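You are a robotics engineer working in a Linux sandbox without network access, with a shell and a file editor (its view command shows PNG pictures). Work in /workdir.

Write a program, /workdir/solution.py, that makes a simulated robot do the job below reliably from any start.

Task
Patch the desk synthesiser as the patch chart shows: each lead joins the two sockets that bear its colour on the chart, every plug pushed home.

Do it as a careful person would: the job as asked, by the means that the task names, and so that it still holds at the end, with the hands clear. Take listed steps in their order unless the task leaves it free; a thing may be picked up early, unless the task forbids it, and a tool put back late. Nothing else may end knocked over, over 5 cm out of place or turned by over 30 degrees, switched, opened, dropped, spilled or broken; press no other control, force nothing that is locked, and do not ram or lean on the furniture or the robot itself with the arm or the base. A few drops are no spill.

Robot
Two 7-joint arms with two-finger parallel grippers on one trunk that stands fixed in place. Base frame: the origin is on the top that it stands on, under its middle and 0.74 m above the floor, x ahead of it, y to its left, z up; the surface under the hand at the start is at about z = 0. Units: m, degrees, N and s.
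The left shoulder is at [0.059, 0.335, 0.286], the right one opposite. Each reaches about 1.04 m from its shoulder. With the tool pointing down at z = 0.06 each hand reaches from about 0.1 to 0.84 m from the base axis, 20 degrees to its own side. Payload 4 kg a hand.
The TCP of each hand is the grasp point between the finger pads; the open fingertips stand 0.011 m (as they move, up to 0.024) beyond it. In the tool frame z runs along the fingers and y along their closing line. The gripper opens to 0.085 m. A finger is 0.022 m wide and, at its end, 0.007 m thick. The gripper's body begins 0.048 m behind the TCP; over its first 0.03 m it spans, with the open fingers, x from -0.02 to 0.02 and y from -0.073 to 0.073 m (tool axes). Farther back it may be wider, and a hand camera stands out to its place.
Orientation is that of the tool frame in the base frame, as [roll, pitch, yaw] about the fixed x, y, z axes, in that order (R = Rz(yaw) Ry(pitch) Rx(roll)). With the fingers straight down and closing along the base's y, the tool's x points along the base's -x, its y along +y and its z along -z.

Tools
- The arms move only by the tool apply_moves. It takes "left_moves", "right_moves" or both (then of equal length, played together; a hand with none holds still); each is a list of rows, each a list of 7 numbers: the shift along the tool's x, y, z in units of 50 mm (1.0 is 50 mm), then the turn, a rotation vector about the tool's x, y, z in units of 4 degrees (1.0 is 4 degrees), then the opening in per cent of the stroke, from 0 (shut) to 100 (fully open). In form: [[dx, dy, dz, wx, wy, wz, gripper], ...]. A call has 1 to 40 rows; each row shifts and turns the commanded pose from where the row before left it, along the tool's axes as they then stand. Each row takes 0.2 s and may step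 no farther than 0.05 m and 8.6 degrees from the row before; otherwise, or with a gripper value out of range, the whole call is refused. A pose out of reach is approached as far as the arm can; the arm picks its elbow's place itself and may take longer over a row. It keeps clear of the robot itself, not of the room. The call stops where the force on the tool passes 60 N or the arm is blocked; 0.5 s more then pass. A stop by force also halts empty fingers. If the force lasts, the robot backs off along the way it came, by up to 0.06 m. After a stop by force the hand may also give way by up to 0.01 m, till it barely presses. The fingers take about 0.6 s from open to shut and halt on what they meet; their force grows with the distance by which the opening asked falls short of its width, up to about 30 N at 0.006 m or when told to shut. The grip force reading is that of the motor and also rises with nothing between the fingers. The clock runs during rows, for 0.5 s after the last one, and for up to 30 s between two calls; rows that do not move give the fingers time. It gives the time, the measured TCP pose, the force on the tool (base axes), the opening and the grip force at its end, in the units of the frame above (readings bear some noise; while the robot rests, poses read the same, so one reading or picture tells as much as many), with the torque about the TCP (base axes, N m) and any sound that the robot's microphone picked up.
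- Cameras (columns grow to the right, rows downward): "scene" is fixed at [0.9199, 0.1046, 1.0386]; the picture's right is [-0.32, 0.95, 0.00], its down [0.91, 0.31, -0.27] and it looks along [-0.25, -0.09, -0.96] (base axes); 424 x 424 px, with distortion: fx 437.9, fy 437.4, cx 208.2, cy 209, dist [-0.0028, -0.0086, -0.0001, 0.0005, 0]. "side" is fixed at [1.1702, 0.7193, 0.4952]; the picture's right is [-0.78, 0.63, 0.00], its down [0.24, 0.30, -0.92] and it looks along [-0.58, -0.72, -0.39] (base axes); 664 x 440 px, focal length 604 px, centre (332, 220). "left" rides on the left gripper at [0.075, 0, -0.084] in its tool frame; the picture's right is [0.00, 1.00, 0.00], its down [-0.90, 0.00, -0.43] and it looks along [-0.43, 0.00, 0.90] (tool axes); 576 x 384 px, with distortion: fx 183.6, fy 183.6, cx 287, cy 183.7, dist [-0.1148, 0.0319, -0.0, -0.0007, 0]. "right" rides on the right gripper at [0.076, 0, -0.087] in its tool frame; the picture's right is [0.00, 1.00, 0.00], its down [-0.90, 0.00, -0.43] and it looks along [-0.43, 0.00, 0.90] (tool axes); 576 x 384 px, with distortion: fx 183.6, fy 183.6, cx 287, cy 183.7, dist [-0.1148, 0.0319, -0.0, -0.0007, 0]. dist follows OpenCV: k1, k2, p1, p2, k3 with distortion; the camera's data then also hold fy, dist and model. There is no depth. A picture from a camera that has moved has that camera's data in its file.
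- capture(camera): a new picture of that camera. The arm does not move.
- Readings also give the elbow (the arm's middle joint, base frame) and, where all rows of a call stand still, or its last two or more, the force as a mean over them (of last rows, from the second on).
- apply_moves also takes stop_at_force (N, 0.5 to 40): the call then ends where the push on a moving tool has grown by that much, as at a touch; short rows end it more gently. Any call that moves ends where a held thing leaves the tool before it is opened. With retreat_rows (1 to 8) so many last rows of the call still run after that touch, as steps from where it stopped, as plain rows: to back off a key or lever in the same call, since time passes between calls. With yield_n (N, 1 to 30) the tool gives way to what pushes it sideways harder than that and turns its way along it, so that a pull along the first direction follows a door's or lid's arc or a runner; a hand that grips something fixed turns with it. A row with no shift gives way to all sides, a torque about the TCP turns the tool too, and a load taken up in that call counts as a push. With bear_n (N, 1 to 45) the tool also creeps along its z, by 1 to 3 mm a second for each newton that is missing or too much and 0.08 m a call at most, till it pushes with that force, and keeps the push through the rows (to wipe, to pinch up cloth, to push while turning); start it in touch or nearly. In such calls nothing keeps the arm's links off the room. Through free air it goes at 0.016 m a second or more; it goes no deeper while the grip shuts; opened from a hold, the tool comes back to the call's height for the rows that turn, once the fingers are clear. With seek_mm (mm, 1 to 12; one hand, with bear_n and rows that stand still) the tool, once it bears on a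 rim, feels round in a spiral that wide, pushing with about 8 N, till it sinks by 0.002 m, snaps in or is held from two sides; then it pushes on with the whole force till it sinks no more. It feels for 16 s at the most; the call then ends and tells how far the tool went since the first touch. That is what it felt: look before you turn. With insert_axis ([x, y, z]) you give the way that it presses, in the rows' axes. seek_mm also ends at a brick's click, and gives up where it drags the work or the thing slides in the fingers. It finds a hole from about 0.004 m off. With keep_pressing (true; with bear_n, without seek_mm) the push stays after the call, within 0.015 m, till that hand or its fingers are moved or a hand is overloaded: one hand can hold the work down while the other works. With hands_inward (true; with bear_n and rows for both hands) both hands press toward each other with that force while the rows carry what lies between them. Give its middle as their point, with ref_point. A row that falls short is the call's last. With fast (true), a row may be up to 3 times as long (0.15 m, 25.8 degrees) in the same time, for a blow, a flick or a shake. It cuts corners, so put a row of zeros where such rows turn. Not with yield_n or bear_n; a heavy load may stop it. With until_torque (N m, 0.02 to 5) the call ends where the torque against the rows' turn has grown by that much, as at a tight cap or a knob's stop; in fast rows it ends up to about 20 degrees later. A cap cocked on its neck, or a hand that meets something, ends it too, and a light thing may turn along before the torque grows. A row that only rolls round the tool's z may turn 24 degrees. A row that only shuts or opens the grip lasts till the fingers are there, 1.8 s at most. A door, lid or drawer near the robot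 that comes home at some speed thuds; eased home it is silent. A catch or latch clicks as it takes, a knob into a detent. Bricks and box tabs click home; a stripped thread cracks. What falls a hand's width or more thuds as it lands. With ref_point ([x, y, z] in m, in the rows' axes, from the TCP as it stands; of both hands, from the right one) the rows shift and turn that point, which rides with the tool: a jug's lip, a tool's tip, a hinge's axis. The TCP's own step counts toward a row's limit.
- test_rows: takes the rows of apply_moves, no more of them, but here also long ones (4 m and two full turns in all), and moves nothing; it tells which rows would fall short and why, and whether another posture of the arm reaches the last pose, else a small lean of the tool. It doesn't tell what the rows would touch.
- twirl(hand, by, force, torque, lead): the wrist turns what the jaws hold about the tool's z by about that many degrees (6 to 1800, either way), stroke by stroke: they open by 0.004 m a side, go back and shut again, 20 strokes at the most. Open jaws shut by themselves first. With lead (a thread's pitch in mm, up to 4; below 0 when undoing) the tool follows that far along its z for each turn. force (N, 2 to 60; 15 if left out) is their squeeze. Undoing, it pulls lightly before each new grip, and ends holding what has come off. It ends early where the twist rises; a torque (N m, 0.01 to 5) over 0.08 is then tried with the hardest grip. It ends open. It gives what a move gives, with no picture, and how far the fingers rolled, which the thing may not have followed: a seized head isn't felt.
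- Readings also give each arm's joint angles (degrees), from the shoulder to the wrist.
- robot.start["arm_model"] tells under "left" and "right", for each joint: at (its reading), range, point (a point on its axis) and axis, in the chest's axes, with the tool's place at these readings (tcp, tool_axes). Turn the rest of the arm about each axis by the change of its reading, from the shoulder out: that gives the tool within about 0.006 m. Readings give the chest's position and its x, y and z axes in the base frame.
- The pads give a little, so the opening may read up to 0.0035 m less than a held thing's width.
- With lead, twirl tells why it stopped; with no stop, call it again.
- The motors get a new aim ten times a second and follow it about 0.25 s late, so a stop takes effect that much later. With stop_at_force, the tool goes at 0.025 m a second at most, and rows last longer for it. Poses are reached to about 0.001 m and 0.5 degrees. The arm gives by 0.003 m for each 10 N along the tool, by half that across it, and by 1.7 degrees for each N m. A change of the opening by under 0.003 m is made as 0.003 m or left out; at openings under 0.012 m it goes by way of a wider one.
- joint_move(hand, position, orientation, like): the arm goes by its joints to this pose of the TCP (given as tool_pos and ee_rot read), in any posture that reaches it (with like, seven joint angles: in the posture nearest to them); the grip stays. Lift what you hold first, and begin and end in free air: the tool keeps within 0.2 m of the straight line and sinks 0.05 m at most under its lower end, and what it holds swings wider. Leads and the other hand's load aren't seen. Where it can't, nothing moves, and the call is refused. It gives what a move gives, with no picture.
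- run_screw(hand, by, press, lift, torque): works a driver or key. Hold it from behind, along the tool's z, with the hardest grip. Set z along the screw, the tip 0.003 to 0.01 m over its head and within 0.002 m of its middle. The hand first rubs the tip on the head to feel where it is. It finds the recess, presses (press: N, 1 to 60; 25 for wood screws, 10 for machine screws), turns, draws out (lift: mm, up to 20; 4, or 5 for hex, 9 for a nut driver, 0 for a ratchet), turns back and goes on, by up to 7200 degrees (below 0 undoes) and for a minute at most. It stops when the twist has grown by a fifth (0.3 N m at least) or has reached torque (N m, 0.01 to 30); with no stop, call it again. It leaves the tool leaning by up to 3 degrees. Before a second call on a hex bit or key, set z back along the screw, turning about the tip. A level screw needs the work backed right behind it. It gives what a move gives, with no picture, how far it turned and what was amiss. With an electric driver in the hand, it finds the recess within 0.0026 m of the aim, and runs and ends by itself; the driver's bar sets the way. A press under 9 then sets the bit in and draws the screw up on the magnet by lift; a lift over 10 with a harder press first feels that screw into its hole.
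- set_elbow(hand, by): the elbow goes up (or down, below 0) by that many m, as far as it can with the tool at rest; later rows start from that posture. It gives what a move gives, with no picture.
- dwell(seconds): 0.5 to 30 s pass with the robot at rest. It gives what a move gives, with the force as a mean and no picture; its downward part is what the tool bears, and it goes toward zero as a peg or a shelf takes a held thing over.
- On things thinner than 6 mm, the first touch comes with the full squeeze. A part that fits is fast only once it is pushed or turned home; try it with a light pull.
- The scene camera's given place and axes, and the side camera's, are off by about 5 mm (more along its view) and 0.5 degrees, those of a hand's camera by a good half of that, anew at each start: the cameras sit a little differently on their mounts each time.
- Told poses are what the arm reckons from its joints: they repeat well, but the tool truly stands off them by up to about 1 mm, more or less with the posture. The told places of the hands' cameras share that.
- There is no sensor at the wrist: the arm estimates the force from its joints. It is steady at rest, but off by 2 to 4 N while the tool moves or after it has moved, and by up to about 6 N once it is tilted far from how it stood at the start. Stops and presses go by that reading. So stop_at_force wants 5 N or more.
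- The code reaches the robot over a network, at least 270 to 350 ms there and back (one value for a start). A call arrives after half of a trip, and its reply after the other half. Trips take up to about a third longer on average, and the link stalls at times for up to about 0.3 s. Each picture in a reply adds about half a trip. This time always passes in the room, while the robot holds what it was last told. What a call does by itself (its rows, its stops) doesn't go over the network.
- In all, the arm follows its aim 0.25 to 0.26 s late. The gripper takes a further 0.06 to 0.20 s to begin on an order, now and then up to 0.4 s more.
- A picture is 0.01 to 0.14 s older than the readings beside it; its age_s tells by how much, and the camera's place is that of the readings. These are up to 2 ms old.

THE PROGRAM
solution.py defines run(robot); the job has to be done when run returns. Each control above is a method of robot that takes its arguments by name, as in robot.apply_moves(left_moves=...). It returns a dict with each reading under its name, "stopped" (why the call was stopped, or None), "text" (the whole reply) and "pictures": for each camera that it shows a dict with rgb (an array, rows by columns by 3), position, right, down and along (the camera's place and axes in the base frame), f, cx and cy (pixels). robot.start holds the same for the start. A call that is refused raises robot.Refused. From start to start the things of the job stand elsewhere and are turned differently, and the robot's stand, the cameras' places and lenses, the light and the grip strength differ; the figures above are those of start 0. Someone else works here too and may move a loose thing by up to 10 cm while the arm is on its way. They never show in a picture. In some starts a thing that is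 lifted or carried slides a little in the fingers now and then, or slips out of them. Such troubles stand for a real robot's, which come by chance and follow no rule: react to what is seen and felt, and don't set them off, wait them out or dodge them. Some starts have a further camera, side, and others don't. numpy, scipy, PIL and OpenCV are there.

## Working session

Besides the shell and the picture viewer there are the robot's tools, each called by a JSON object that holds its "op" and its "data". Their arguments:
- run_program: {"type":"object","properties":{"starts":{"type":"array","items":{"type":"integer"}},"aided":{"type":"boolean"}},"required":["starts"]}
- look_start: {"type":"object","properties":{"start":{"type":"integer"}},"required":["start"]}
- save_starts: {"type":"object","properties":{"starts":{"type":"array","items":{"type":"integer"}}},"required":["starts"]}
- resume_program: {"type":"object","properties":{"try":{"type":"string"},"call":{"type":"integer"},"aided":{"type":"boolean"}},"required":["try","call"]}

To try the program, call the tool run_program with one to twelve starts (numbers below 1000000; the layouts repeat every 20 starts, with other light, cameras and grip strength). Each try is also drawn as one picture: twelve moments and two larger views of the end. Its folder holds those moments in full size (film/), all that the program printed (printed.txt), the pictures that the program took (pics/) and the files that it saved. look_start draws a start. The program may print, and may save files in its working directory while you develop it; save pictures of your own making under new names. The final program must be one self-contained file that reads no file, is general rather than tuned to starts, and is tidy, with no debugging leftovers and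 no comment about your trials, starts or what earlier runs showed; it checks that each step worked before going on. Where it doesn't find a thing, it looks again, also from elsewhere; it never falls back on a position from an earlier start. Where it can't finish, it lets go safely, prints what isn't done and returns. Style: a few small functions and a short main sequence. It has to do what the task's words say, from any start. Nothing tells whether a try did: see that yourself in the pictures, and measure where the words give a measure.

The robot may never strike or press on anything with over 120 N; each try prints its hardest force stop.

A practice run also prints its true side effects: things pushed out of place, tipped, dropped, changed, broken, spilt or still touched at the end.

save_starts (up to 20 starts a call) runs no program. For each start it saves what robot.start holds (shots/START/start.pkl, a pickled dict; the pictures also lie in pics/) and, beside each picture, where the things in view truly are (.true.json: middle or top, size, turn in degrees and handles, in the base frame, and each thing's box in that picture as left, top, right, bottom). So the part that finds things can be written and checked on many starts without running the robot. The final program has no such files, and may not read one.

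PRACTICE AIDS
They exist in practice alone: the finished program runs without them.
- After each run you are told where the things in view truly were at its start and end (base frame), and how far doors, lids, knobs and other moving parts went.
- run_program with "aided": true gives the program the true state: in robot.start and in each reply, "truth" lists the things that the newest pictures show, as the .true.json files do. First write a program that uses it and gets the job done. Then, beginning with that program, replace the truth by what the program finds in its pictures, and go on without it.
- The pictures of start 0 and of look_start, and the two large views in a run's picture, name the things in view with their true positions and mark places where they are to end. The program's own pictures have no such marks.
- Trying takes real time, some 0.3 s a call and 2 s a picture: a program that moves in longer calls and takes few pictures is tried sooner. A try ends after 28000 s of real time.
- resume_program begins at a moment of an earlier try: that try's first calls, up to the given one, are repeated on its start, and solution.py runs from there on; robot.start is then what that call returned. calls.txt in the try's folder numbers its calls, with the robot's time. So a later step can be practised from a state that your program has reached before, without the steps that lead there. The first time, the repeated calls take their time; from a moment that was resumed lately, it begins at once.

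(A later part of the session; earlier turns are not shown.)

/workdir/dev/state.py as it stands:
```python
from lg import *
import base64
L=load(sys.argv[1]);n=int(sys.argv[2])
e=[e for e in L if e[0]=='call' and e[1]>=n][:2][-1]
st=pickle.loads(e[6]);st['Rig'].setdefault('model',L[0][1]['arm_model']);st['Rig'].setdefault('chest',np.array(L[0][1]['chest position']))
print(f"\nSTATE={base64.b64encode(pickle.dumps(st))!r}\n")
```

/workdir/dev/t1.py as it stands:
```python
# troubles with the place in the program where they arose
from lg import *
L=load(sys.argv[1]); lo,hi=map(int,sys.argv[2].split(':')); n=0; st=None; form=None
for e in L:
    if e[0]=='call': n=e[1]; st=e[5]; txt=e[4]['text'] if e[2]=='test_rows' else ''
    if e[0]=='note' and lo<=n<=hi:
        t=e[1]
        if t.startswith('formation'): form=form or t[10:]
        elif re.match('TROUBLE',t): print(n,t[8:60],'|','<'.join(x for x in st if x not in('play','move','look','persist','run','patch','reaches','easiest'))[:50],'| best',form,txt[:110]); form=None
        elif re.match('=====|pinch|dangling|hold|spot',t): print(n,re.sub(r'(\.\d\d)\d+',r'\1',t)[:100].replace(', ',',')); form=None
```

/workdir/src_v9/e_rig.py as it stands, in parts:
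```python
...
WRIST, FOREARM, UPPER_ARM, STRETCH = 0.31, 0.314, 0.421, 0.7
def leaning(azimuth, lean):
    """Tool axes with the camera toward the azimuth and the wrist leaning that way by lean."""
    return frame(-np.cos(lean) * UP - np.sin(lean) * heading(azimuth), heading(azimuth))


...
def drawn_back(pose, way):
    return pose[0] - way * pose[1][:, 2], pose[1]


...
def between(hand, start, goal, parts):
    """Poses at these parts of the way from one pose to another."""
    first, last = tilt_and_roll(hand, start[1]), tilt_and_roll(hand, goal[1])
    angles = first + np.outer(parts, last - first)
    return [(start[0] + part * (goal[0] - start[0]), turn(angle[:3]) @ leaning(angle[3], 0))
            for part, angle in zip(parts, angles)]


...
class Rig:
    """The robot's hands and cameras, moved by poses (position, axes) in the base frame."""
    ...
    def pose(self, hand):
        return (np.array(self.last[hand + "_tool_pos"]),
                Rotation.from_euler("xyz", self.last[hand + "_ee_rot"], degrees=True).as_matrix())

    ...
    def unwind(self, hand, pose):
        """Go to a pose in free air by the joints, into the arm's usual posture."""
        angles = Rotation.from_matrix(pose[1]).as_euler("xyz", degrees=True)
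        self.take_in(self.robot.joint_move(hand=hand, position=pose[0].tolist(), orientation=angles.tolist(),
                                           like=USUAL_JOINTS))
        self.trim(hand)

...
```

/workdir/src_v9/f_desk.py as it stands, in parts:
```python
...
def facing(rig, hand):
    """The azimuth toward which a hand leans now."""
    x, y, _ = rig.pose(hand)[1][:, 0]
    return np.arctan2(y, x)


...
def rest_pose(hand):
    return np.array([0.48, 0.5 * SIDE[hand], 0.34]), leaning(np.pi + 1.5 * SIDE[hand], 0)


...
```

```bash
cd /workdir && cat src/g_pick.py src/j_job.py dev/m2.py dev/final.py
```

```text
# ---------------------------------------------------------------- picking a lead up

LEVEL_DIRECTIONS = np.array([heading(angle) for angle in np.radians(np.arange(0, 360, 10))])


def lying_plugs(view, desk, colour, middle, reach, least):
    """Plugs of this colour that lie on the table or the panel within reach of middle."""
    span = np.arange(-reach, reach, 0.002)
    centres = lattice(span + middle[0], span + middle[1], [BARREL])
    centres[:, 2] += desk.under(centres)
    return [plug for score, plug in search_plugs([view], colour, centres, LEVEL_DIRECTIONS)
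            if score > least and not desk.hides(view, plug[0])]


def hands_for(desk, point):
    """Both hands, the one on the point's side of the synthesiser first."""
    return sorted(SIDE, key=lambda hand: -SIDE[hand] * from_base(desk.synth, point)[1])


def look_down(rig, desk, point):
    """A picture from straight above a point, or None if neither hand gets there."""
    for hand in hands_for(desk, point):
        park(rig, desk, OTHER[hand])
        poses = []
        for swing, lean, height in itertools.product((-90, -60, -120, -30, 0), (0, 0.25), (0.2, 0.27)):
            axes = leaning(azimuth(desk, hand, swing), lean)
            poses.append((point + height * UP - axes @ [0.075, 0, -0.085], axes))
        with contextlib.suppress(Shortfall):
            visit(rig, desk, hand, poses, floor=0.15)
            return rig.look(hand)
    return None


def likely_places(rig, desk, colour):
    """Places to look for a lead: where the fixed cameras show its colour, then all round the synthesiser."""
    for camera in rig.cameras:
        yield from (plug[0] for plug in lying_plugs(rig.look(camera), desk, colour, desk.synth, 0.5, 0.5)[:3])
    for y, x in itertools.product((-0.25, 0.25, -0.1, 0.1, -0.42), (0.06, -0.1)):
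        yield to_base(desk.synth, [x, y, 0])


def clutter(view, plug, back):
    """The share of the fingers' way, at so far back from a lying plug's centre, that other cables take up."""
    across = np.cross(UP, plug[1])
    strip = np.arange(0.008, 0.021, 0.001) - 0.003 * bool(back)
    way = lattice(np.arange(-0.014, 0.01, 0.002) - back, np.r_[-strip, strip], [0])
    rgb = view.sample(view.rgb, plug[0] + way @ [plug[1], across, UP], 0)
    return np.mean(np.ptp(rgb, axis=1) > 0.35 * rgb.max(axis=1) + 0.02)


def hold_for(lean, depth, level):
    """A plug's pose in the tool frame, at this many degrees to the fingers.

    Its axis runs depth inside a corner of the pads, and that corner lies at level along the plug.
    """
    axis = np.array([np.sin(np.radians(lean)), 0, np.cos(np.radians(lean))])
    inward = np.cross([0, np.sign(lean), 0], axis)
    return np.array([-0.011 * np.sign(lean), 0, 0.024]) + depth * inward - level * axis, axis


def pinch_pose(plug, lean, back):
    """The tool pose that pinches a lying plug or its cable, the fingertips just touching what it lies on."""
    centre, axis = hold_for(lean, BARREL, np.interp(abs(lean), [40, 90], [-0.006, -0.013]) - back)
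    axes = frame(plug[1], -UP) @ frame(axis, UP).T
    return plug[0] - axes @ centre, axes


def best_pinch(rig, desk, view, plugs):
    """The easiest way to pinch one of the plugs: (hand, plug, lean, back), or None if no way is clear.

    Held at 40 degrees a plug can go straight in. Its cable is taken only where the plug is hemmed in.
    """
    options, leans = [], ((40, 0), (65, 1), (90, 1), (-90, 1.2), (-65, 1.4))
    ways = [(lean, 0, dislike) for lean, dislike in leans]
    ways += [(lean, back, 2.5 + 10 * back) for lean in (90, -90) for back in (0.04, 0.055)]
    for hand, plug, (lean, back, dislike) in itertools.product(SIDE, plugs, ways):
        pose = pinch_pose(plug, lean, back)
        effort = max(cost(rig, desk, {hand: goal, OTHER[hand]: rest_pose(OTHER[hand])}, 30)
                     for goal in (pose, raised(rig, hand, pose, OVER_ARCHES)))
        if effort < 5:
            effort += dislike + 20 * clutter(view, plug, back) + 1.2 * (hand != view.camera)
            options.append((effort, hand, plug, lean, back))
    note("best", min([o[0] for o in options] + [99]), len(plugs))  # DEV
    return min(options, key=lambda option: option[0])[1:] if options else None


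def close_on_plug(rig, hand, hold, thinnest=0.008):
    """Shut the fingers. Tells if they got a plug's barrel, or something down to thinnest; if not, they open again."""
    opening = rig.opening[hand]
    rig.grip(hand, 0)
    if not thinnest < rig.width(hand) < 0.0115:
        rig.grip(hand, opening)
        return False
    rig.held[hand] = hold
    if rig.width(hand) < 0.008:
        rig.slipped.add(hand)
    return True


def pinch(rig, desk, colour, hand, plug, lean, back):
    """Close in on a lying plug, check that it is still there, grip it and lift it."""
    position, axes = pinch_pose(plug, lean, back)
    rig.opening[hand] = 22 if back else 30
    park(rig, desk, OTHER[hand])
    travel(rig, desk, hand, (position + 0.09 * UP, axes), floor=0.1)
    if rig.feel_to(hand, (position + 0.035 * UP, axes), 15):
        raise Trouble("something is in the way to the plug")
    view = rig.look(hand)
    plug, agree = fit_plug([view], colour, plug, UP, [0.003, 0.0002, 0.003, 0.15, 0.01],
                           [(rig.tool_in(view), rig.width(hand))])
    note("pinch", colour, hand, plug[0], plug[1], agree, lean, back, barrel_end(view, colour, plug))  # DEV
    if min(agree) < 8:
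        raise Trouble("the plug is no longer where it lay")
    position, axes = pinch_pose(plug, lean, back)
    rig.move({hand: (position + 0.008 * UP, axes)})
    rig.move({hand: (position, axes)}, 0.02)
    rig.wait(0.5)
    position, axes = rig.pose(hand)
    hold = (plug[0] - position) @ axes * [1, 0, 1], unit(plug[1] @ axes * [1, 0, 1])
    if not close_on_plug(rig, hand, hold, 0.0015 if back else 0.008):
        raise Trouble("the plug was not gripped")
    rig.move({hand: (position + 0.02 * UP, axes)}, 0.05)
    lift_clear(rig, hand, 0.3)


def carry(rig, desk, hand, goal):
    """Carry a dangling lead, high enough to clear the synthesiser if that is on the way."""
    crossing = desk.under(np.linspace(rig.pose(hand)[0], goal[0], 20)).any()
    travel(rig, desk, hand, goal, floor=0.41 if crossing else 0.3, speed=0.15)


def pick_up(rig, desk, colour):
    """Find a lead and lift it by one plug."""
    for hand in SIDE:
        park(rig, desk, hand)
    for place in likely_places(rig, desk, colour):
        view = look_down(rig, desk, place)
        way = view and best_pinch(rig, desk, view, lying_plugs(view, desk, colour, place, 0.16, 0.65)[:2])
        if way:
            return pinch(rig, desk, colour, *way)
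    raise Trouble("the lead can't be found where a hand gets at it")


# ---------------------------------------------------------------- the job

def working_order(patches):
    """Front sockets first, so that the hands don't lean over plugs that are already in."""
    def in_the_way(first, later):
        return sum((PLACES[a][0] < PLACES[b][0]) * max(2 - abs(PLACES[a][1] - PLACES[b][1]), 0)
                   for a in patches[first] for b in patches[later])
    return min(itertools.permutations(sorted(patches, key=lambda colour: -sum(patches[colour]))),
               key=lambda order: sum(in_the_way(*pair) for pair in itertools.combinations(order, 2)))


def sockets_of(desk, colour):
    """The socket that each hand serves."""
    return dict(zip(("right", "left"), sorted(desk.patches[colour], key=lambda k: PLACES[k][::-1])))


def back_off(rig):
    """Open the empty hands and lift both clear of whatever they bear on."""
    for hand in SIDE:
        position, axes = rig.pose(hand)
        if not rig.held[hand] and (position[2] < 0.2 or not rig.opening[hand]):
            let_go(rig, hand)
        elif position[2] < 0.16:
            rig.move({hand: (position + 0.02 * UP, axes)}, 0.03)
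            lift_clear(rig, hand, 0.19)


def ease_arms(rig, desk):
    """Unwind an arm that has got into an odd posture, unless it alone holds the lead."""
    for hand in SIDE:
        if not rig.at_ease(hand) and (rig.held[OTHER[hand]] or not rig.held[hand]):
            let_go(rig, hand)
            park(rig, desk, hand)


def patch(rig, desk, colour):
    """Take a lead from whatever state it is in to having both plugs home."""
    sockets = sockets_of(desk, colour)
    ease_arms(rig, desk)
    for hand, index in sockets.items():
        if index in desk.doubtful and not rig.held[hand]:
            pull_out(rig, desk, hand, index)
        desk.doubtful.discard(index)
    for hand, index in sockets.items():
        if index in desk.seated and sockets[OTHER[hand]] not in desk.seated and not well_held(rig, OTHER[hand]):
            pull_out(rig, desk, hand, index)
    waiting = [hand for hand, index in sockets.items() if index not in desk.seated]
    if len(waiting) == 2:
        take_both(rig, desk, colour)
        side_by_side(rig, desk, to_base(desk.synth, np.mean(SOCKETS[desk.patches[colour]], axis=0) - [0.02, 0, 0]))
    for hand in waiting:
        inspect(rig, desk, hand, colour, sockets[hand])
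    for hand in reversed(waiting):
        plug_in(rig, desk, hand, colour, sockets[hand])
    rig.look(rig.cameras[-1])  # DEV


def lay_down(rig, desk, hand):
    """Lay a dangling lead on the table beside the synthesiser, drawing it out so that it misses the hand."""
    carry(rig, desk, hand, rest_pose(hand))
    routes = []
    for y, x, swing in itertools.product((-0.28, 0.25), (0, 0.04), (0, 30, -30, 60, -60)):
        spot = to_base(desk.synth, [x, y, 0.04])
        position, axes = dangle(rig, hand, spot, leaning(azimuth(desk, hand, swing), 0))
        poses = (position, axes), (np.r_[2 * position[:2] - spot[:2], 0.055], axes)
        routes.append([{hand: within_stretch(rig.shoulder[hand], pose)} for pose in poses])
    high, low = routes[easiest(rig, desk, routes)]
    carry(rig, desk, hand, high[hand])
    rig.move(low, 0.1)
    let_go(rig, hand)


def set_aside(rig, desk, colour):
    """Put away a lead that can't be patched, unless one of its plugs is in."""
    back_off(rig)
    ease_arms(rig, desk)
    for hand in sorted(SIDE, key=SIDE.get):
        if rig.held[hand] and not desk.seated.intersection(desk.patches[colour]):
            if rig.held[OTHER[hand]]:
                let_dangle(rig, desk, hand)
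            park(rig, desk, OTHER[hand])
            lay_down(rig, desk, hand)


def persist(rig, tries, step, *arguments):
    """Carry out a step, and after any trouble back off and take it up again. Gives its result, or None."""
    rig.unlucky = []
    for attempt in range(tries):
        try:
            if attempt:
                back_off(rig)
            return step(rig, *arguments)
        except (Trouble, ValueError, rig.robot.Refused) as trouble:
            print(f"{step.__name__}: {trouble}")
            rig.unlucky += rig.goals.items()
            note("TROUBLE", step.__name__, trouble, rig.last["clock"])  # DEV
    return None


def looks_home(view, desk, index):
    """Whether a plug's colour reaches down to its socket's nut."""
    slide = barrel_end(view, desk.colour_in(index), (SOCKETS[index] + (SHOULDER + NUT) * UP, -UP))
    return slide is not None and abs(slide) < 0.002


def review(rig, desk):
    """Look at the plugs from the side, and push once more on any that isn't seen to be home."""
    unseen = set(desk.seated)
    for (x, y, swing), hand in itertools.product(((0.0, 0.15, 45), (-0.05, 0.06, 10), (0.06, 0.17, 60)), SIDE):
        if not unseen:
            return
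        park(rig, desk, OTHER[hand])
        poses = [beside(desk, hand, desk.synth[:3], [x, y, z], swing + extra, lean)
                 for lean, z, extra in itertools.product((0.6, 0.4), (0.22, 0.25), (0, -15, 15, -30, -50))]
        visit(rig, desk, hand, poses, OVER_ARCHES)
        view = rig.look(hand)
        follow_synth(desk, [view])
        view = align(view, desk.stands[hand])
        note("review", hand, [round(1000 * (barrel_end(view, desk.colour_in(k), (SOCKETS[k] + SHOULDER * UP, -UP)) or 0.099), 1) for k in sorted(desk.seated)])  # DEV
        unseen = {index for index in unseen if not looks_home(view, desk, index)}
    for colour in desk.patches:
        for hand, index in sockets_of(desk, colour).items():
            if index in unseen:
                note("TROUBLE press again", colour, hand)  # DEV
                press_again(rig, desk, hand, index)


def withdraw(rig, desk):
    """Set down whatever is still held, and take both hands clear."""
    for hand in SIDE:
        position, axes = rig.pose(hand)
        if rig.held[hand]:
            rig.feel_to(hand, (np.minimum(position, [np.inf, np.inf, desk.under(position) + 0.07]), axes))
            let_go(rig, hand)
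    for hand in SIDE:
        park(rig, desk, hand)


def unfinished(desk):
    return [colour for colour in working_order(desk.patches) if not desk.seated.issuperset(desk.patches[colour])]


def see_to(rig, desk, colour):
    """Patch a lead. If it goes on giving trouble, lay it down and begin afresh; at worst leave it lying."""
    for _ in range(2):
        note('=====', colour, rig.last['clock'])  # DEV
        persist(rig, 7, patch, desk, colour)
        if colour not in unfinished(desk):
            return
        persist(rig, 3, set_aside, desk, colour)
        persist(rig, 3, withdraw, desk)


def run(robot):
    rig = Rig(robot)
    desk = persist(rig, 3, survey)
    if desk is None:
        print("Not done: no lead is patched.")
        return
    for _ in range(2):
        for colour in unfinished(desk):
            see_to(rig, desk, colour)
        persist(rig, 2, review, desk)
        if not unfinished(desk):
            break
    persist(rig, 3, withdraw, desk)
    rig.look(rig.cameras[-1])  # DEV
    print(f"Not done: {', '.join(unfinished(desk))}." if unfinished(desk) else "All leads are patched.")


# builds the final file: sources without DEV lines and without the hook
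import glob,re,sys
text=''.join(open(f).read() for f in sorted(glob.glob('/workdir/src/[a-y]_*.py')))+open('/workdir/dev/m2.py').read()
lines=[l for l in text.split('\n') if not l.rstrip().endswith('# DEV')]
out='\n'.join(lines).rstrip('\n')+'\n'
assert 'note(' not in out and 'DEV' not in out
open(sys.argv[1],'w').write(out); compile(out,'x','exec')
print(len(lines),'lines; over 120:',[(i+1,len(l)) for i,l in enumerate(lines) if len(l)>120])
```

```bash
cd /workdir && sed -n 200,240p src/e_rig.py && cat src/i_insert.py
```

```text
    def sent_to(self, hand):
        """The pose that a hand was last sent to, from which its next rows count."""
        position, axes = self.pose(hand)
        position, self.bent[hand] = position + self.bent[hand], np.zeros(3)
        return position, axes

    def feel_to(self, hand, goal, limit=6):
        """Take a hand slowly to a pose. Tells if something held it back, and then gives way to that."""
        self.goals[hand] = goal
        rows = self.rows(hand, between(hand, self.sent_to(hand), goal, np.linspace(0, 1, 21)))
        reply = self.robot.apply_moves(**{hand + "_moves": rows}, stop_at_force=limit)
        touched = "as much as was asked" in str(reply["stopped"])
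        self.take_in({**reply, "stopped": None} if touched else reply)
        if touched and np.linalg.norm(self.force(hand)) > 6:
            self.nudge(hand, [0.004 * unit(self.force(hand))] * 2)
        self.trim(hand)
        return touched

    def rows(self, hand, poses):
        return [[*((b[0] - a[0]) @ a[1] / 0.05).tolist(),
                 *(Rotation.from_matrix(a[1].T @ b[1]).as_rotvec(degrees=True) / 4).tolist(),
                 self.opening[hand]] for a, b in zip(poses, poses[1:])]

    def reaches(self, route):
        """Whether the arms can go, from the posture that they have, through these goals one after the other."""
        paths = {hand: [self.pose(hand)] for hand in route[0]}
        for goals, hand in itertools.product(route, paths):
            paths[hand] += between(hand, paths[hand][-1], goals[hand], np.arange(1, 11) / 10)
        reply = self.robot.test_rows(**{hand + "_moves": self.rows(hand, paths[hand]) for hand in paths})
        return "fall short" not in reply["text"]

    def glide(self, goals, speed):
        """Take hands straight to their goals, starting and ending gently."""
        count, starts = 2, {hand: self.sent_to(hand) for hand in goals}
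        for hand, (position, axes) in goals.items():
            change = tilt_and_roll(hand, axes) - tilt_and_roll(hand, starts[hand][1])
            angle = np.degrees(np.linalg.norm(change[:3]) + abs(change[3]))
            count = max(count, np.linalg.norm(position - starts[hand][0]) / min(speed, 0.245) / 0.2, angle / 8.4)
        parts = (1 - np.cos(np.linspace(0, np.pi, int(np.ceil(count * np.pi / 2)) + 1))) / 2
        rows = {hand: self.rows(hand, between(hand, starts[hand], goals[hand], parts)) for hand in goals}
# ---------------------------------------------------------------- plugging in

# The hands come to a socket along their fingers, from behind, which combs the arches forward out of the way.
RUN_UPS = (0.07, 0.04)
SWINGS = (30, 20, 40, 10, 50, 0, -15, -30, 60, -38)
# Two hands that hold one lead keep within this of each other, or they would kink it.
SLACK = 0.17


def socket_place(desk, hand, index):
    return to_base(desk.stands[hand], SOCKETS[index])


def over(socket, height, toward, hold):
    """The tool pose with a plug upright and its tip this high over a socket."""
    return tool_for((socket + (TIP + height) * UP, -UP), toward, hold)


def pin_tip(pose, hold):
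    return pose[0] + pose[1] @ (hold[0] + TIP * hold[1])


def beside(desk, hand, place, shift, swing, lean):
    """A leaning pose for a hand at a shift (forward, to its own side, up) from a place."""
    shift = turn(UP * desk.synth[3]) @ np.multiply(shift, [1, SIDE[hand], 1])
    return place + shift, leaning(azimuth(desk, hand, swing), lean)


def measure_hold(rig, desk, hand, colour):
    """Measure with both hands' cameras how the plug sits in a hand. Gives how many edges each camera saw."""
    views = [rig.look(camera) for camera in (hand, OTHER[hand])]
    follow_synth(desk, views)
    views = [align(view, desk.stands[view.camera]) for view in views]
    position, axes = rig.tool_in(views[0])
    centre, axis = position + axes @ rig.held[hand][0], axes @ rig.held[hand][1]
    slide = barrel_end(views[0], colour, (centre, axis)) or 0
    plug, agree = fit_plug(views, colour, (centre + slide * axis, axis), axes[:, 1],
                           [0.003, 1e-5, 0.003, 0.12, 1e-4], [((position, axes), rig.width(hand))])
    note("hold", hand, round(1000 * slide, 1), agree, *[np.round([1000 * (h[0] + TIP * h[1]) @ np.cross([0, 1, 0], PUSHING_HOLD[1]), 1000 * (h[0] + TIP * h[1]) @ PUSHING_HOLD[1], np.degrees(np.arctan2(h[1][0], h[1][2]))], 1) for h in (rig.held[hand], ((plug[0] - position) @ axes, plug[1] @ axes))])  # DEV
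    rig.held[hand] = (plug[0] - position) @ axes, plug[1] @ axes
    return agree


def inspect(rig, desk, hand, colour, index):
    """Hold the plug up behind its socket, where both cameras see it, and check the hold."""
    other = OTHER[hand]
    for height in (0.115, 0.14):
        routes = []
        for lean, back, swing, aside, other_swing in itertools.product(
                (0.65, 0.4), (0.045, 0.02), SWINGS, (0.11, 0.13), (40, 55, 25, 5)):
            toward = azimuth(desk, hand, swing)
            place = socket_place(desk, hand, index) + back * heading(toward)
            watching = beside(desk, other, place, [0.35 * aside, aside, height + 0.065], other_swing, lean)
            routes.append([{hand: over(place, height, toward, rig.held[hand]), other: watching}])
        take_up(rig, desk, routes)
        edges = measure_hold(rig, desk, hand, colour)
        if edges[1] >= 5:
            break
    if sum(edges) < 10:
        rig.slipped.add(hand)
    if not well_held(rig, hand):
        raise Trouble(f"the plug sits badly in the {hand} hand")


def come_over(rig, desk, hand, index, hold, height):
    """Take a hand to the start of its run-up to a socket. The other keeps near if it holds the lead."""
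    other, socket, routes = OTHER[hand], socket_place(desk, hand, index), []
    if not rig.held[other]:
        park(rig, desk, other)
    for run_up, swing in itertools.product(RUN_UPS, SWINGS):
        pose = over(socket, height, azimuth(desk, hand, swing), hold)
        start, waiting = drawn_back(pose, run_up), [{}]
        if rig.held[other]:
            poses = [beside(desk, other, socket, [forward, aside, 0.13], other_swing, lean)
                     for lean, aside, forward, other_swing
                     in itertools.product((0.65, 0.35), (0.13, 0.11, 0.15), (-0.04, 0, 0.04), (30, 10, 50, -10))]
            waiting = [{other: near} for near in poses if np.linalg.norm(near[0] - start[0]) < SLACK]
        way_out = np.r_[drawn_back(pose, 0.035)[0][:2], 0.19], pose[1]
        lowest = over(socket, min(height, 0.002), azimuth(desk, hand, swing), hold)
        routes += [[{hand: goal, **rest} for goal in (start, lowest, way_out)] for rest in waiting]
    goals = routes[easiest(rig, desk, routes)][0]
    if not rig.held[hand]:
        rig.move({**goals, hand: (np.r_[goals[hand][0][:2], OVER_ARCHES], goals[hand][1])})
    rig.move(goals)
    follow_synth(desk, [rig.look(hand)])


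def sight_socket(rig, desk, hand, index):
    """Where the arm has to reckon a socket to be, by what its camera sees. Gives that place and the view."""
    view = rig.look(hand)
    aligned = align(view, desk.stands[hand])
    told, seen = (pin_tip(rig.tool_in(each), PUSHING_HOLD) for each in (view, aligned))
    return told + turn(UP * desk.synth[3]) @ (SOCKETS[index] - seen), aligned


def take_aim(rig, desk, hand, colour, index):
    """Lower the pin to just over its socket. Gives the socket's place."""
    hold = rig.held[hand]
    try:
        come_over(rig, desk, hand, index, hold, 0.015)
    except Shortfall:
        if hold[1][0] > TAKING_HOLD[1][0]:  # taken anew, the plug needs less lean of the hand
            rig.slipped.add(hand)
        raise
    toward = facing(rig, hand)
    rig.move({hand: over(socket_place(desk, hand, index), 0.015, toward, hold)}, 0.08)
    rig.wait(0.5)
    socket, view = sight_socket(rig, desk, hand, index)
    position, axes = rig.tool_in(view)
    slide = barrel_end(view, colour, (position + axes @ hold[0], axes @ hold[1]))
    note("aim", hand, slide, np.round(1000 * (socket - socket_place(desk, hand, index)), 1))  # DEV
    if abs(slide or 0) > 0.003:
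        raise Trouble(f"the plug has slid in the {hand} hand")
    rig.move({hand: over(socket, 0.004, toward, hold)}, 0.03)
    return socket


def feel_for_socket(rig, hand, socket):
    """Set the pin down lightly, each time where the socket most likely is, until it sinks in."""
    span, stroke = np.arange(-0.006, 0.0061, 0.00025), -0.009 * UP
    axes = frame(UP, heading(facing(rig, hand)))
    offsets = lattice(span, span, [0])
    places = socket + (offsets + [0.0005, 0, 0]) @ axes.T
    belief = (1 + np.sum((offsets / [0.0024, 0.0017, 1]) ** 2, axis=1)) ** -2.5
    sent, landings = np.zeros(3), [pin_tip(rig.pose(hand), rig.held[hand])]
    for _ in range(14):
        aim = places[gaussian_filter(belief.reshape(len(span), -1), 3).argmax()]
        shift = (aim - sent - np.mean(landings[-4:], axis=0)) * [1, 1, 0]
        rig.nudge(hand, [shift, 0 * shift] + [stroke / 4] * 4)
        sent += shift
        tip = pin_tip(rig.pose(hand), rig.held[hand])
        note("probe", hand, np.round(1000 * (aim - socket) @ axes, 1)[:2], np.round(1000 * (tip - socket) @ axes, 1), np.round(rig.force(hand)))  # DEV
        if tip[2] < socket[2] - 0.0012:
            return
        belief *= 1 - 0.85 * np.exp(-(np.linalg.norm((places - tip)[:, :2], axis=1) / 0.001) ** 4)
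        landings.append(tip - sent)
        rig.nudge(hand, [-stroke / 2] * 2)
    raise Trouble("the pin does not find its socket")


def press(rig, hand, unloaded, limit, floor):
    """Push down step by step, giving way sideways, up to a force, a snap or the tip's floor."""
    start = rig.pose(hand)[0]  # DEV
    for _ in range(16):
        load = rig.force(hand) - unloaded
        if rig.snapped or load[2] > limit or pin_tip(rig.pose(hand), rig.held[hand])[2] < floor:
            break
        rig.nudge(hand, [(0.0003 * load * [1, 1, 0] - 0.003 * UP) / 2] * 2)
        note("push", np.round(1000 * (rig.pose(hand)[0] - start), 1), np.round(rig.force(hand) - unloaded), rig.snapped, round(1000 * (pin_tip(rig.pose(hand), rig.held[hand])[2] - floor), 1))  # DEV


def slide_in(rig, hand, socket, unloaded):
    """Slide the pin in up to the socket's catch, and shift the grip to have the plug deep between the pads."""
    press(rig, hand, unloaded, 13, socket[2] - 0.0065)
    press(rig, hand, unloaded, 6, socket[2] - 0.014)
    tip = pin_tip(rig.pose(hand), rig.held[hand])
    if tip[2] > socket[2] - 0.005:
        raise Trouble("the pin sticks at the socket's mouth")
    rig.relax(hand)
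    rig.grip(hand, 22)
    rig.move({hand: over(tip, 0, facing(rig, hand), PUSHING_HOLD)}, 0.03)
    if not close_on_plug(rig, hand, PUSHING_HOLD):
        raise Trouble("the plug no longer stands in its socket")


def push_home(rig, hand, socket, limit):
    """Push until the plug snaps in or up to a force, and then a little more."""
    start = rig.pose(hand)[0]; f0 = rig.force(hand)  # DEV
    press(rig, hand, rig.force(hand), limit, socket[2] - 0.018)
    rig.nudge(hand, [-0.002 * UP] * 3)
    note("push", np.round(1000 * (rig.pose(hand)[0] - start), 1), np.round(rig.force(hand) - f0), rig.snapped)  # DEV
    rig.relax(hand)


def let_go(rig, hand):
    """Open, draw the fingers off the plug and lift them clear."""
    rig.grip(hand, max(rig.opening[hand], 30))
    rig.feel_to(hand, drawn_back(rig.pose(hand), 0.035), 10)
    lift_clear(rig, hand, 0.25)


def plug_in(rig, desk, hand, colour, index):
    socket = take_aim(rig, desk, hand, colour, index)
    desk.doubtful.add(index)
    unloaded, rig.snapped = rig.force(hand), False
    feel_for_socket(rig, hand, socket)
    slide_in(rig, hand, socket, unloaded)
    push_home(rig, hand, socket, 38)
    if not rig.snapped:
        raise Trouble("the plug does not snap in")
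    desk.doubtful.remove(index)
    desk.seated.add(index)
    let_go(rig, hand)


def take_from_socket(rig, desk, hand, index):
    """Grip the plug that should be in a socket. Tells if there is one."""
    rig.grip(hand, 30)
    desk.seated.discard(index)
    desk.doubtful.add(index)
    come_over(rig, desk, hand, index, PUSHING_HOLD, -0.012)
    pose = over(sight_socket(rig, desk, hand, index)[0], -0.012, facing(rig, hand), PUSHING_HOLD)
    rig.move({hand: pose}, 0.05)
    if not close_on_plug(rig, hand, PUSHING_HOLD):
        let_go(rig, hand)
        desk.doubtful.remove(index)
    return bool(rig.held[hand])


def pull_out(rig, desk, hand, index):
    """Take the plug, if there is one, out of a socket and keep hold of it."""
    if take_from_socket(rig, desk, hand, index):
        position, axes = rig.pose(hand)
        rig.move({hand: (position + 0.035 * UP, axes)}, 0.02)
        desk.doubtful.remove(index)
        rig.move({hand: (position + 0.1 * UP, axes)}, 0.1)


def press_again(rig, desk, hand, index):
    """Push on the plug, if there is one, in a socket."""
    if take_from_socket(rig, desk, hand, index):
        rig.snapped = False
        push_home(rig, hand, socket_place(desk, hand, index), 22)
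        desk.doubtful.remove(index)
        desk.seated.add(index)
        let_go(rig, hand)
```

```bash
cd /workdir && cat dev/m11.py dev/build.sh dev/z1.py; python3 dev/t1.py 039_start335 400:520 | head -120
```

```text
def film(rig):
    for c in (rig.cameras[-1], "left", "right"): rig.look(c)
def run(robot):
    rig,desk=resume(robot)
    rig.held["right"]=TAKING_HOLD
    film(rig)
    side_by_side(rig, desk, rig.pose("right")[0]); film(rig)
    spot, above = plan_hand_over(rig, desk, "right")
    side_by_side(rig, desk, spot); film(rig)
    move=lambda g,s: Rig.move0(rig,g,s)
    def steps(rig,goals,speed=0.2):
        paths={h:between(h,rig.pose(h),goals[h],[0.4,0.7,1]) for h in goals}
        for k in range(3):
            move({h:paths[h][k] for h in goals},speed); film(rig)
    Rig.move0=Rig.move; Rig.move=steps
    drop_plug(rig, desk, "left", spot, above); film(rig)
#!/bin/bash
# usage: build.sh main.py [run call]
cd /workdir; cat src/[a-y]_*.py $1 dev/hook.py > solution.py; [ -n "$2" ] && python3 dev/state.py $2 $3 >> solution.py; python3 -c "import solution" ; wc -l solution.py
from lg import *
st=pickle.load(open('dev/stands.pkl','rb'))
class R: pass
for s in (15,1,0,6,12,19):
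  r=R();r.start=pickle.load(open(f'shots/{s}/start.pkl','rb'));rig=Rig(r);desk=Desk(*st[s])
  for holder in SIDE:
    taker=OTHER[holder]; rig.opening={h:0 for h in SIDE}
    out=[]
    for lean in (-90,-65):
      rig.held={holder:hold_for(lean,BARREL,-0.013),taker:None}
      spot,above=plan_hand_over(rig,desk,holder)
      poses=viewing_poses(taker,spot)[:2]+[tool_for((spot,-UP),backward(taker,50),TAKING_HOLD)]
      e=max(cost(rig,desk,{holder:above,taker:p},50) for p in poses)
      rig.held[taker]=TAKING_HOLD
      ab=min(cost(rig,desk,g) for g in abreast(rig,spot))
      spot2,above2=plan_hand_over(rig,desk,taker)
      ab2=min(cost(rig,desk,g) for g in abreast(rig,spot2))
      axes=offering(rig,holder,50,0.7); away=unit(axes[:,2]*[-1,-1,0])
      dr=[round(float(cost(rig,desk,{taker:above2,holder:(spot2+0.04*away+[a,SIDE[holder]*a,0.05],axes)})),1) for a in (0,0.015,0.03,0.045)]
      out.append(f"{lean}: {from_base(desk.synth,spot).round(2)} {e:.1f} ab {ab:.1f} -> {from_base(desk.synth,spot2).round(2)} {ab2:.1f} {dr}")
    print(s,round(np.degrees(desk.synth[3])),holder,' | '.join(out))
401 spot right 1.20 (5,0)
415 dangling 0.73 [-0.04,0.01,-0.04] [-0.16,-0.86,-0.47]
424 patch the dangling plug was missed 831.4 | glide<take_dangling<hand_over<take_both | best 1.4 7 8 
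429 spot right 1.20 (5,1)
443 dangling 0.75 [-0.04,0.01,-0.03] [0.27,-0.83,-0.47]
452 patch the dangling plug was missed 900.1 | trim<glide<take_dangling<hand_over<take_both | best 1.44 7 8 
455 spot right 1.29 (5,3)
473 patch something holds the hand back 973.5 | feel_to<lift_clear<park<let_dangle<hand_over<take_ | best None 
490 set_aside something holds the hand back 1030.3 | feel_to<lift_clear<park<set_aside<see_to | best None 
507 set_aside something holds the hand back 1087.0 | feel_to<lift_clear<park<set_aside<see_to | best None 
```

```bash
cd /workdir && sed -n 186,200p src/e_rig.py; python3 dev/t1.py 039_start335 0:400 | tail -70; python3 dev/c.py 039_start335 440:476 none q
```

```text
                rotation = turn(angle * axes[k]).T
                points[k:], axes[k:] = points[k] + (points[k:] - points[k]) @ rotation, axes[k:] @ rotation
            if index > 1 and abs(self.swivel(hand, here, points[3])[0] - self.swivel(hand)[0]) > 0.3:
                return index - 1
            step = np.r_[there[0] - here[0], Rotation.from_matrix(there[1] @ here[1].T).as_rotvec()]
            turns = np.linalg.pinv(np.c_[np.cross(axes, here[0] - points), axes].T, 0.005) @ step
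        return len(path) - 1

    def unwind(self, hand, pose):
        """Go to a pose in free air by the joints, into the arm's usual posture."""
        angles = Rotation.from_matrix(pose[1]).as_euler("xyz", degrees=True)
        self.take_in(self.robot.joint_move(hand=hand, position=pose[0].tolist(), orientation=angles.tolist(),
                                           like=USUAL_JOINTS))
        self.trim(hand)

61 ===== purple 107.2
69 pinch purple left [0.59,0.13,0.00] [-0.76,-0.64,-0.00] [18] 90 0 -0.00
75 spot left 0.73 (8,2)
84 dangling 0.90 [0.00,-0.01,-0.00] [-0.08,-0.15,-0.98]
95 spot right 1.2 (3,0)
116 dangling 0.96 [0.0,0.00,-0.02] [0.08,0.15,-0.98]
135 hold right -0.7 [9,10] [-13.6,43.7,44.0] [-8.2,41.6,51.3]
139 hold left 0.5 [14,12] [-13.6,43.7,44.0] [-14.6,44.1,44.6]
192 ===== red 341.1
221 pinch red left [0.21,-0.18,0.00] [0.96,0.27,-0.00] [19] -90 0 0.00
227 spot left 0.73 (8,0)
238 dangling 0.90 [-0.01,-0.00,-0.00] [-0.17,0.0,-0.98]
249 spot right 1.12 (5,0)
266 dangling 0.77 [-0.00,0.02,-0.00] [0.17,0.0,-0.98]
283 patch the plug slipped in the left hand 525.0 | glide<take_up<inspect | best 0.31 2 8 
285 spot right 1.2 (3,0)
297 dangling 0.75 [-0.01,0.00,-0.01] [0.17,0.0,-0.98]
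311 patch the plug slipped in the left hand 587.2 | glide<take_up<side_by_side | best 0.35 3 8 
313 spot right 1.2 (3,0)
329 dangling 0.77 [-0.01,0.00,-0.00] [0.28,-0.20,-0.93]
352 hold right 0.3 [5,2] [-13.6,43.7,44.0] [-13.3,48.9,48.2]
356 hold right -4.7 [11,10] [-13.3,48.9,48.2] [-11.4,43.7,50.4]
360 hold left 0.8 [5,4] [-13.6,43.7,44.0] [-4.1,43.0,52.9]
364 hold left -0.7 [8,1] [-4.1,43.0,52.9] [-6.1,43.7,49.6]
364 patch the plug sits badly in the left hand 697.5 | measure_hold<inspect<see_to | best None 
364 spot right 1.2 (3,0)
387 dangling 0.72 [0.07,0.04,-0.02] [-0.05,-0.95,-0.30]
398 patch the dangling plug was missed 764.7 | glide<take_dangling<hand_over<take_both | best 2.13 6 8 
440 captu find_dangling<hand_over<take_both
441 apply glide<find_dangling<hand_over t882 L5 [247,-180,239] w42.9 F[-2,-2,0] q[34,35,-68,107,76,55,93]
442 set_e trim<glide<find_dangling<hand_over t884
443 captu find_dangling<hand_over<take_both
444 test_ reaches<easiest<take_dangling<hand_over<
445 apply glide<take_dangling<hand_over t891 L23 [194,-220,133] w42.9 F[-4,-1,1] q[74,63,-51,102,103,98,-28]
446 captu take_dangling<hand_over<take_both
447 test_ reaches<easiest<take_up<take_dangling<ha
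448 apply glide<take_up<take_dangling t894 L5 [224,-207,132] w42.9 F[-3,-2,1] q[72,62,-48,108,107,98,-35]
449 apply grip<close_on_plug<take_dangling<hand_ov t896 L1 [224,-208,132] w0.0 F[-3,-2,1] q[72,62,-48,108,107,98,-35]
450 apply grip<close_on_plug<take_dangling<hand_ov t897 L1 [224,-208,132] w42.4 F[-3,-2,1] q[72,62,-48,108,107,98,-35]
451 apply glide<take_dangling<hand_over t899 L4 [175,-186,159] w42.4 F[-2,-3,0] q[79,57,-47,109,98,99,-38]
452 set_e trim<glide<take_dangling<hand_over t900
453 apply grip<let_go<back_off<persist t901 L1 [174,-186,159] w42.4 F[-4,-3,1] q[75,62,-56,109,102,107,-36]
454 apply feel_to<let_go<back_off<persist<see_to t906 L20 [146,-174,175] w42.4 F[-3,-2,0] q[79,59,-55,109,97,107,-38]
455 apply feel_to<lift_clear<let_go<back_off<persi t911 L20 [145,-173,249] w42.4 F[-4,-2,-1] q[77,50,-59,107,92,107,-29]
456 apply feel_to<lift_clear<travel<park<let_dangl t917 L20 [144,-173,262] w42.4 F[-4,-1,1] q[74,54,-68,106,96,115,-27]
457 apply glide<travel<park t918 L4 [144,-173,262] w42.4 F[-4,-1,1] q[74,54,-68,106,96,115,-27]
458 apply glide<travel<park t920 L10 [144,-173,262] w42.4 F[-4,-1,1] q[74,54,-68,106,96,115,-27] left hand out of reach,approached as far as the arm can: row 1 (row 1: the arm would meet the robot's body; short by 0.007 m and 1.0 degrees)
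459 apply feel_to<lift_clear<park<let_dangle<hand_ t924 L20 [144,-173,262] w42.4 F[-4,-1,1] q[74,54,-68,106,96,115,-27]
460 apply feel_to<lift_clear<park<let_dangle<hand_ t929 L20 [144,-173,262] w42.4 F[-4,-1,1] q[74,54,-68,106,96,115,-27]
461 apply feel_to<lift_clear<park<let_dangle<hand_ t934 L20 [144,-173,262] w42.4 F[-4,-1,1] q[74,54,-68,106,96,115,-27]
462 apply feel_to<lift_clear<park<let_dangle<hand_ t939 L20 [144,-173,262] w42.4 F[-4,-1,1] q[74,54,-68,106,96,115,-27]
463 apply feel_to<lift_clear<park<let_dangle<hand_ t944 L20 [144,-173,262] w42.4 F[-4,-1,1] q[74,54,-68,106,96,115,-27]
464 apply feel_to<lift_clear<park<let_dangle<hand_ t949 L20 [144,-173,262] w42.4 F[-4,-1,1] q[74,54,-68,106,96,115,-27]
465 apply feel_to<lift_clear<park<let_dangle<hand_ t950 L20 [144,-173,262] w42.4 F[-4,-1,1] q[74,54,-68,106,96,115,-27] left hand out of reach,approached as far as the arm can: row 1 (row 1: the arm would meet the robot's body; short by 0.004 m and 0.0 degrees)
466 apply feel_to<lift_clear<park<let_dangle<hand_ t955 L20 [144,-173,262] w42.4 F[-4,-1,1] q[74,54,-68,106,96,115,-27]
467 apply feel_to<lift_clear<park<let_dangle<hand_ t956 L20 [144,-173,262] w42.4 F[-4,-1,1] q[74,54,-68,106,96,115,-27] left hand out of reach,approached as far as the arm can: row 1 (row 1: the arm would meet the robot's body; short by 0.005 m and 0.0 degrees)
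468 apply feel_to<lift_clear<park<let_dangle<hand_ t961 L20 [144,-173,262] w42.4 F[-4,-1,1] q[74,54,-68,106,96,115,-27]
469 apply feel_to<lift_clear<park<let_dangle<hand_ t962 L20 [144,-173,262] w42.4 F[-4,-1,1] q[74,54,-68,106,96,115,-27] left hand out of reach,approached as far as the arm can: row 1 (row 1: the arm would meet the robot's body; short by 0.006 m and 0.0 degrees)
470 apply feel_to<lift_clear<park<let_dangle<hand_ t967 L20 [144,-173,262] w42.4 F[-4,-1,1] q[74,54,-68,106,96,115,-27]
471 apply feel_to<lift_clear<park<let_dangle<hand_ t968 L20 [144,-173,262] w42.4 F[-4,-1,1] q[74,54,-68,106,96,115,-27] left hand out of reach,approached as far as the arm can: row 1 (row 1: the arm would meet the robot's body; short by 0.008 m and 0.0 degrees)
472 apply feel_to<lift_clear<park<let_dangle<hand_ t972 L20 [144,-173,262] w42.4 F[-4,-1,1] q[74,54,-68,106,96,115,-27]
473 apply feel_to<lift_clear<park<let_dangle<hand_ t974 L20 [144,-173,262] w42.4 F[-4,-1,1] q[74,54,-68,106,96,115,-27] left hand out of reach,approached as far as the arm can: row 1 (row 1: the arm would meet the robot's body; short by 0.009 m and 0.0 degrees)
474 apply glide<travel<park t975 L4 [144,-173,262] w42.4 F[-4,-1,1] q[74,54,-68,106,96,115,-27]
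475 apply glide<travel<park t976 L10 [144,-173,262] w42.4 F[-4,-1,1] q[74,54,-68,106,96,115,-27] left hand out of reach,approached as far as the arm can: row 1 (row 1: the arm would meet the robot's body; short by 0.007 m and 1.0 degrees)
476 apply feel_to<lift_clear<park<set_aside<persis t981 L20 [144,-173,262] w42.4 F[-4,-1,1] q[74,54,-68,106,96,115,-27]
```

```bash
cd /workdir && cat > dev/m12.py <<'E'
def run(robot):
    rig=Rig(robot)
    h="left"; p,a=rig.pose(h); print(p,a, drawn_back((p,a),WRIST)[0], rig.last["left_elbow"])
    def t(name,goal):
        rows=rig.rows(h,between(h,(p,a),goal,np.linspace(0,1,11)))
        print(name, robot.test_rows(left_moves=rows)["text"][:230])
    for n,d in dict(x=[1,0,0],y=[0,1,0],my=[0,-1,0],z=[0,0,1],mz=[0,0,-1],f=a[:,2],xy=[.7,.7,0]).items():
        t(n,(p+0.06*np.array(d),a))
    t("upright",(p,leaning(facing(rig,h),0)))
    t("upright+x",(p+[0.1,0,0],leaning(facing(rig,h),0)))
    for by in (0.05,-0.05):
        try: print(robot.set_elbow(hand=h,by=by)["text"][:300])
        except Exception as e: print(e)
    try: rig.unwind(h,rest_pose(h)); print(rig.last["text"][:400])
    except Exception as e: print("unwind",e)
E
dev/build.sh dev/m12.py
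```

```text
1726 solution.py
```

{"op": "resume_program", "data": {"try": "runs/039_start335", "call": 456}}

```text
start 335: the program ran to its end; ended at 917 s after 0 calls; force stops 0; side effects: patch red b is still touched; picture: runs/042_start335/film.png
truly, at the start (base frame, m): red patch lead middle [0.124, -0.19, 0.002]; red plug middle [0.215, -0.185, 0.005], turned 115.0 degrees; red plug middle [0.202, -0.142, 0.005], turned 108.0 degrees; yellow patch lead middle [0.753, 0.055, 0.002]; yellow plug middle [0.689, -0.011, 0.005], turned 130.0 degrees; yellow plug middle [0.666, 0.027, 0.005], turned 126.0 degrees; blue patch lead middle [0.217, -0.269, 0.002]; blue plug middle [0.296, -0.224, 0.005], turned -51.0 degrees; blue plug middle [0.265, -0.192, 0.005], turned 137.0 degrees; green patch lead middle [0.569, 0.256, 0.002]; green plug middle [0.55, 0.167, 0.005], turned 156.0 degrees; green plug middle [0.51, 0.186, 0.005], turned -110.0 degrees; orange patch lead middle [0.252, -0.365, 0.002]; orange plug middle [0.327, -0.314, 0.005], turned 142.0 degrees; orange plug middle [0.295, -0.285, 0.005], turned 140.0 degrees; purple patch lead middle [0.678, 0.173, 0.002]
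truly, at the end (base frame, m): red patch lead middle [0.23, -0.225, 0.24]; red plug middle [0.24, -0.225, 0.116], turned 90.0 degrees; red plug middle [0.222, -0.256, 0.369], turned 165.0 degrees; yellow patch lead middle [0.753, 0.055, 0.002]; yellow plug middle [0.689, -0.011, 0.005], turned 130.0 degrees; yellow plug middle [0.666, 0.027, 0.005], turned 126.0 degrees; blue patch lead middle [0.217, -0.269, 0.002]; blue plug middle [0.296, -0.224, 0.005], turned -51.0 degrees; blue plug middle [0.265, -0.192, 0.005], turned 137.0 degrees; green patch lead middle [0.569, 0.256, 0.002]; green plug middle [0.55, 0.167, 0.005], turned 156.0 degrees; green plug middle [0.51, 0.186, 0.005], turned -110.0 degrees; orange patch lead middle [0.252, -0.365, 0.002]; orange plug middle [0.327, -0.314, 0.005], turned 142.0 degrees; orange plug middle [0.295, -0.285, 0.005], turned 140.0 degrees; purple patch lead middle [0.56, -0.052, 0.088]
                                 ~~~~~~~~~~~~~~~~~~~~~~~^^^^^^
KeyError: 'left'
```

```bash
cd /workdir && sed -i 's/rig=Rig(robot)/rig,desk=resume(robot)/' dev/m12.py && dev/build.sh dev/m12.py 039_start335 456
```

```text
1729 solution.py
```

{"op": "resume_program", "data": {"try": "runs/039_start335", "call": 456}}

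```text
start 335: the program ran to its end; ended at 931 s after 13 calls; force stops 0; side effects: patch red b is still touched; picture: runs/043_start335/film.png
truly, at the start (base frame, m): red patch lead middle [0.124, -0.19, 0.002]; red plug middle [0.215, -0.185, 0.005], turned 115.0 degrees; red plug middle [0.202, -0.142, 0.005], turned 108.0 degrees; yellow patch lead middle [0.753, 0.055, 0.002]; yellow plug middle [0.689, -0.011, 0.005], turned 130.0 degrees; yellow plug middle [0.666, 0.027, 0.005], turned 126.0 degrees; blue patch lead middle [0.217, -0.269, 0.002]; blue plug middle [0.296, -0.224, 0.005], turned -51.0 degrees; blue plug middle [0.265, -0.192, 0.005], turned 137.0 degrees; green patch lead middle [0.569, 0.256, 0.002]; green plug middle [0.55, 0.167, 0.005], turned 156.0 degrees; green plug middle [0.51, 0.186, 0.005], turned -110.0 degrees; orange patch lead middle [0.252, -0.365, 0.002]; orange plug middle [0.327, -0.314, 0.005], turned 142.0 degrees; orange plug middle [0.295, -0.285, 0.005], turned 140.0 degrees; purple patch lead middle [0.678, 0.173, 0.002]
truly, at the end (base frame, m): red patch lead middle [0.23, -0.225, 0.24]; red plug middle [0.24, -0.225, 0.116], turned 90.0 degrees; red plug middle [0.222, -0.256, 0.369], turned 165.0 degrees; yellow patch lead middle [0.753, 0.055, 0.002]; yellow plug middle [0.689, -0.011, 0.005], turned 130.0 degrees; yellow plug middle [0.666, 0.027, 0.005], turned 126.0 degrees; blue patch lead middle [0.217, -0.269, 0.002]; blue plug middle [0.296, -0.224, 0.005], turned -51.0 degrees; blue plug middle [0.265, -0.192, 0.005], turned 137.0 degrees; green patch lead middle [0.569, 0.256, 0.002]; green plug middle [0.55, 0.167, 0.005], turned 156.0 degrees; green plug middle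 [0.51, 0.186, 0.005], turned -110.0 degrees; orange patch lead middle [0.252, -0.365, 0.002]; orange plug middle [0.327, -0.314, 0.005], turned 142.0 degrees; orange plug middle [0.295, -0.285, 0.005], turned 140.0 degrees; purple patch lead middle [0.56, -0.052, 0.088]
677  0.55029841 -0.35751328]
 [-0.38107038 -0.81096201 -0.44398873]] [-0.11060198 -0.06207088  0.39983651] [0.164, 0.0082, 0.5369]
x left hand would fall short: row 1, 2, 3, 4, 5, 6, 7, 8, 9, 10 (row 1: the arm would meet the robot's body; short by 0.006 m and 0.0 degrees; no clear posture reaches the last pose from here; it does with the tool turned by [-3.0, 
y left hand would fall short: row 1, 2, 3, 4, 5, 6, 7, 8, 9, 10 (row 1: the arm would meet the robot's body; short by 0.006 m and 0.0 degrees; no clear posture reaches the last pose from here; it does with the tool turned by [-3.0, 
my every row is in reach
z left hand would fall short: row 1, 2, 3, 4, 5, 6, 7, 8, 9, 10 (row 1: the arm would meet the robot's body; short by 0.006 m and 0.0 degrees; no clear posture reaches the last pose from here; it does with the tool turned by [4.0, 1
mz every row is in reach
f every row is in reach
xy left hand would fall short: row 1, 2, 3, 4, 5, 6, 7, 8, 9, 10 (row 1: the arm would meet the robot's body; short by 0.006 m and 0.0 degrees; no clear posture reaches the last pose from here; it does with the tool turned by [-3.0, 
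upright left hand would fall short: row 1, 2 (row 1: the arm would meet the robot's body; short by 0.0 m and 7.0 degrees; another posture of the arm reaches the last pose)
upright+x left hand would fall short: row 1, 2, 3, 4, 5, 6 (row 1: the arm would meet the robot's body; short by 0.01 m and 7.0 degrees; another posture of the arm reaches the last pose)
clock: 922.5
left_tool_pos: [0.1441, -0.1729, 0.2622]
left_ee_rot: [-118.7, 22.4, -125.3]
left_contact_force: [-3.7, -1.1, 0.8]
left_ft_torque: [0.19, 0.0, 0.51]
left_gripper_width: 0.0424
left_grasp_force: 0.1
left_joint angles: [73.7, 54.2, -68.3, 106.1, 95.8, 115.0, -26.7]
left_elbow: [0.164, 0.0
clock: 923.7
left_tool_pos: [0.1441, -0.1729, 0.2622]
left_ee_rot: [-118.7, 22.4, -125.3]
left_contact_force: [-3.6, -0.8, 0.3]
left_ft_torque: [0.15, -0.01, 0.48]
left_gripper_width: 0.0424
left_grasp_force: 0.0
left_joint angles: [73.1, 55.5, -70.1, 106.1, 96.8, 116.9, -26.5]
left_elbow: [0.1689, 
clock: 930.6
left_tool_pos: [0.4796, 0.4999, 0.3394]
left_ee_rot: [-180.0, -0.2, -94.2]
left_contact_force: [-1.2, 0.1, -1.0]
left_ft_torque: [0.09, -0.09, -0.02]
left_gripper_width: 0.0424
left_grasp_force: 0.1
left_joint angles: [-61.4, 37.3, -76.4, 75.0, 36.0, 93.9, 85.4]
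left_elbow: [0.1709, 0.5549, 0.624]
right_tool_pos: [0.2228, -0.2551, 0.3951]
right_ee_rot: [-179.9, 5.5, -161.9]
right_cont
```

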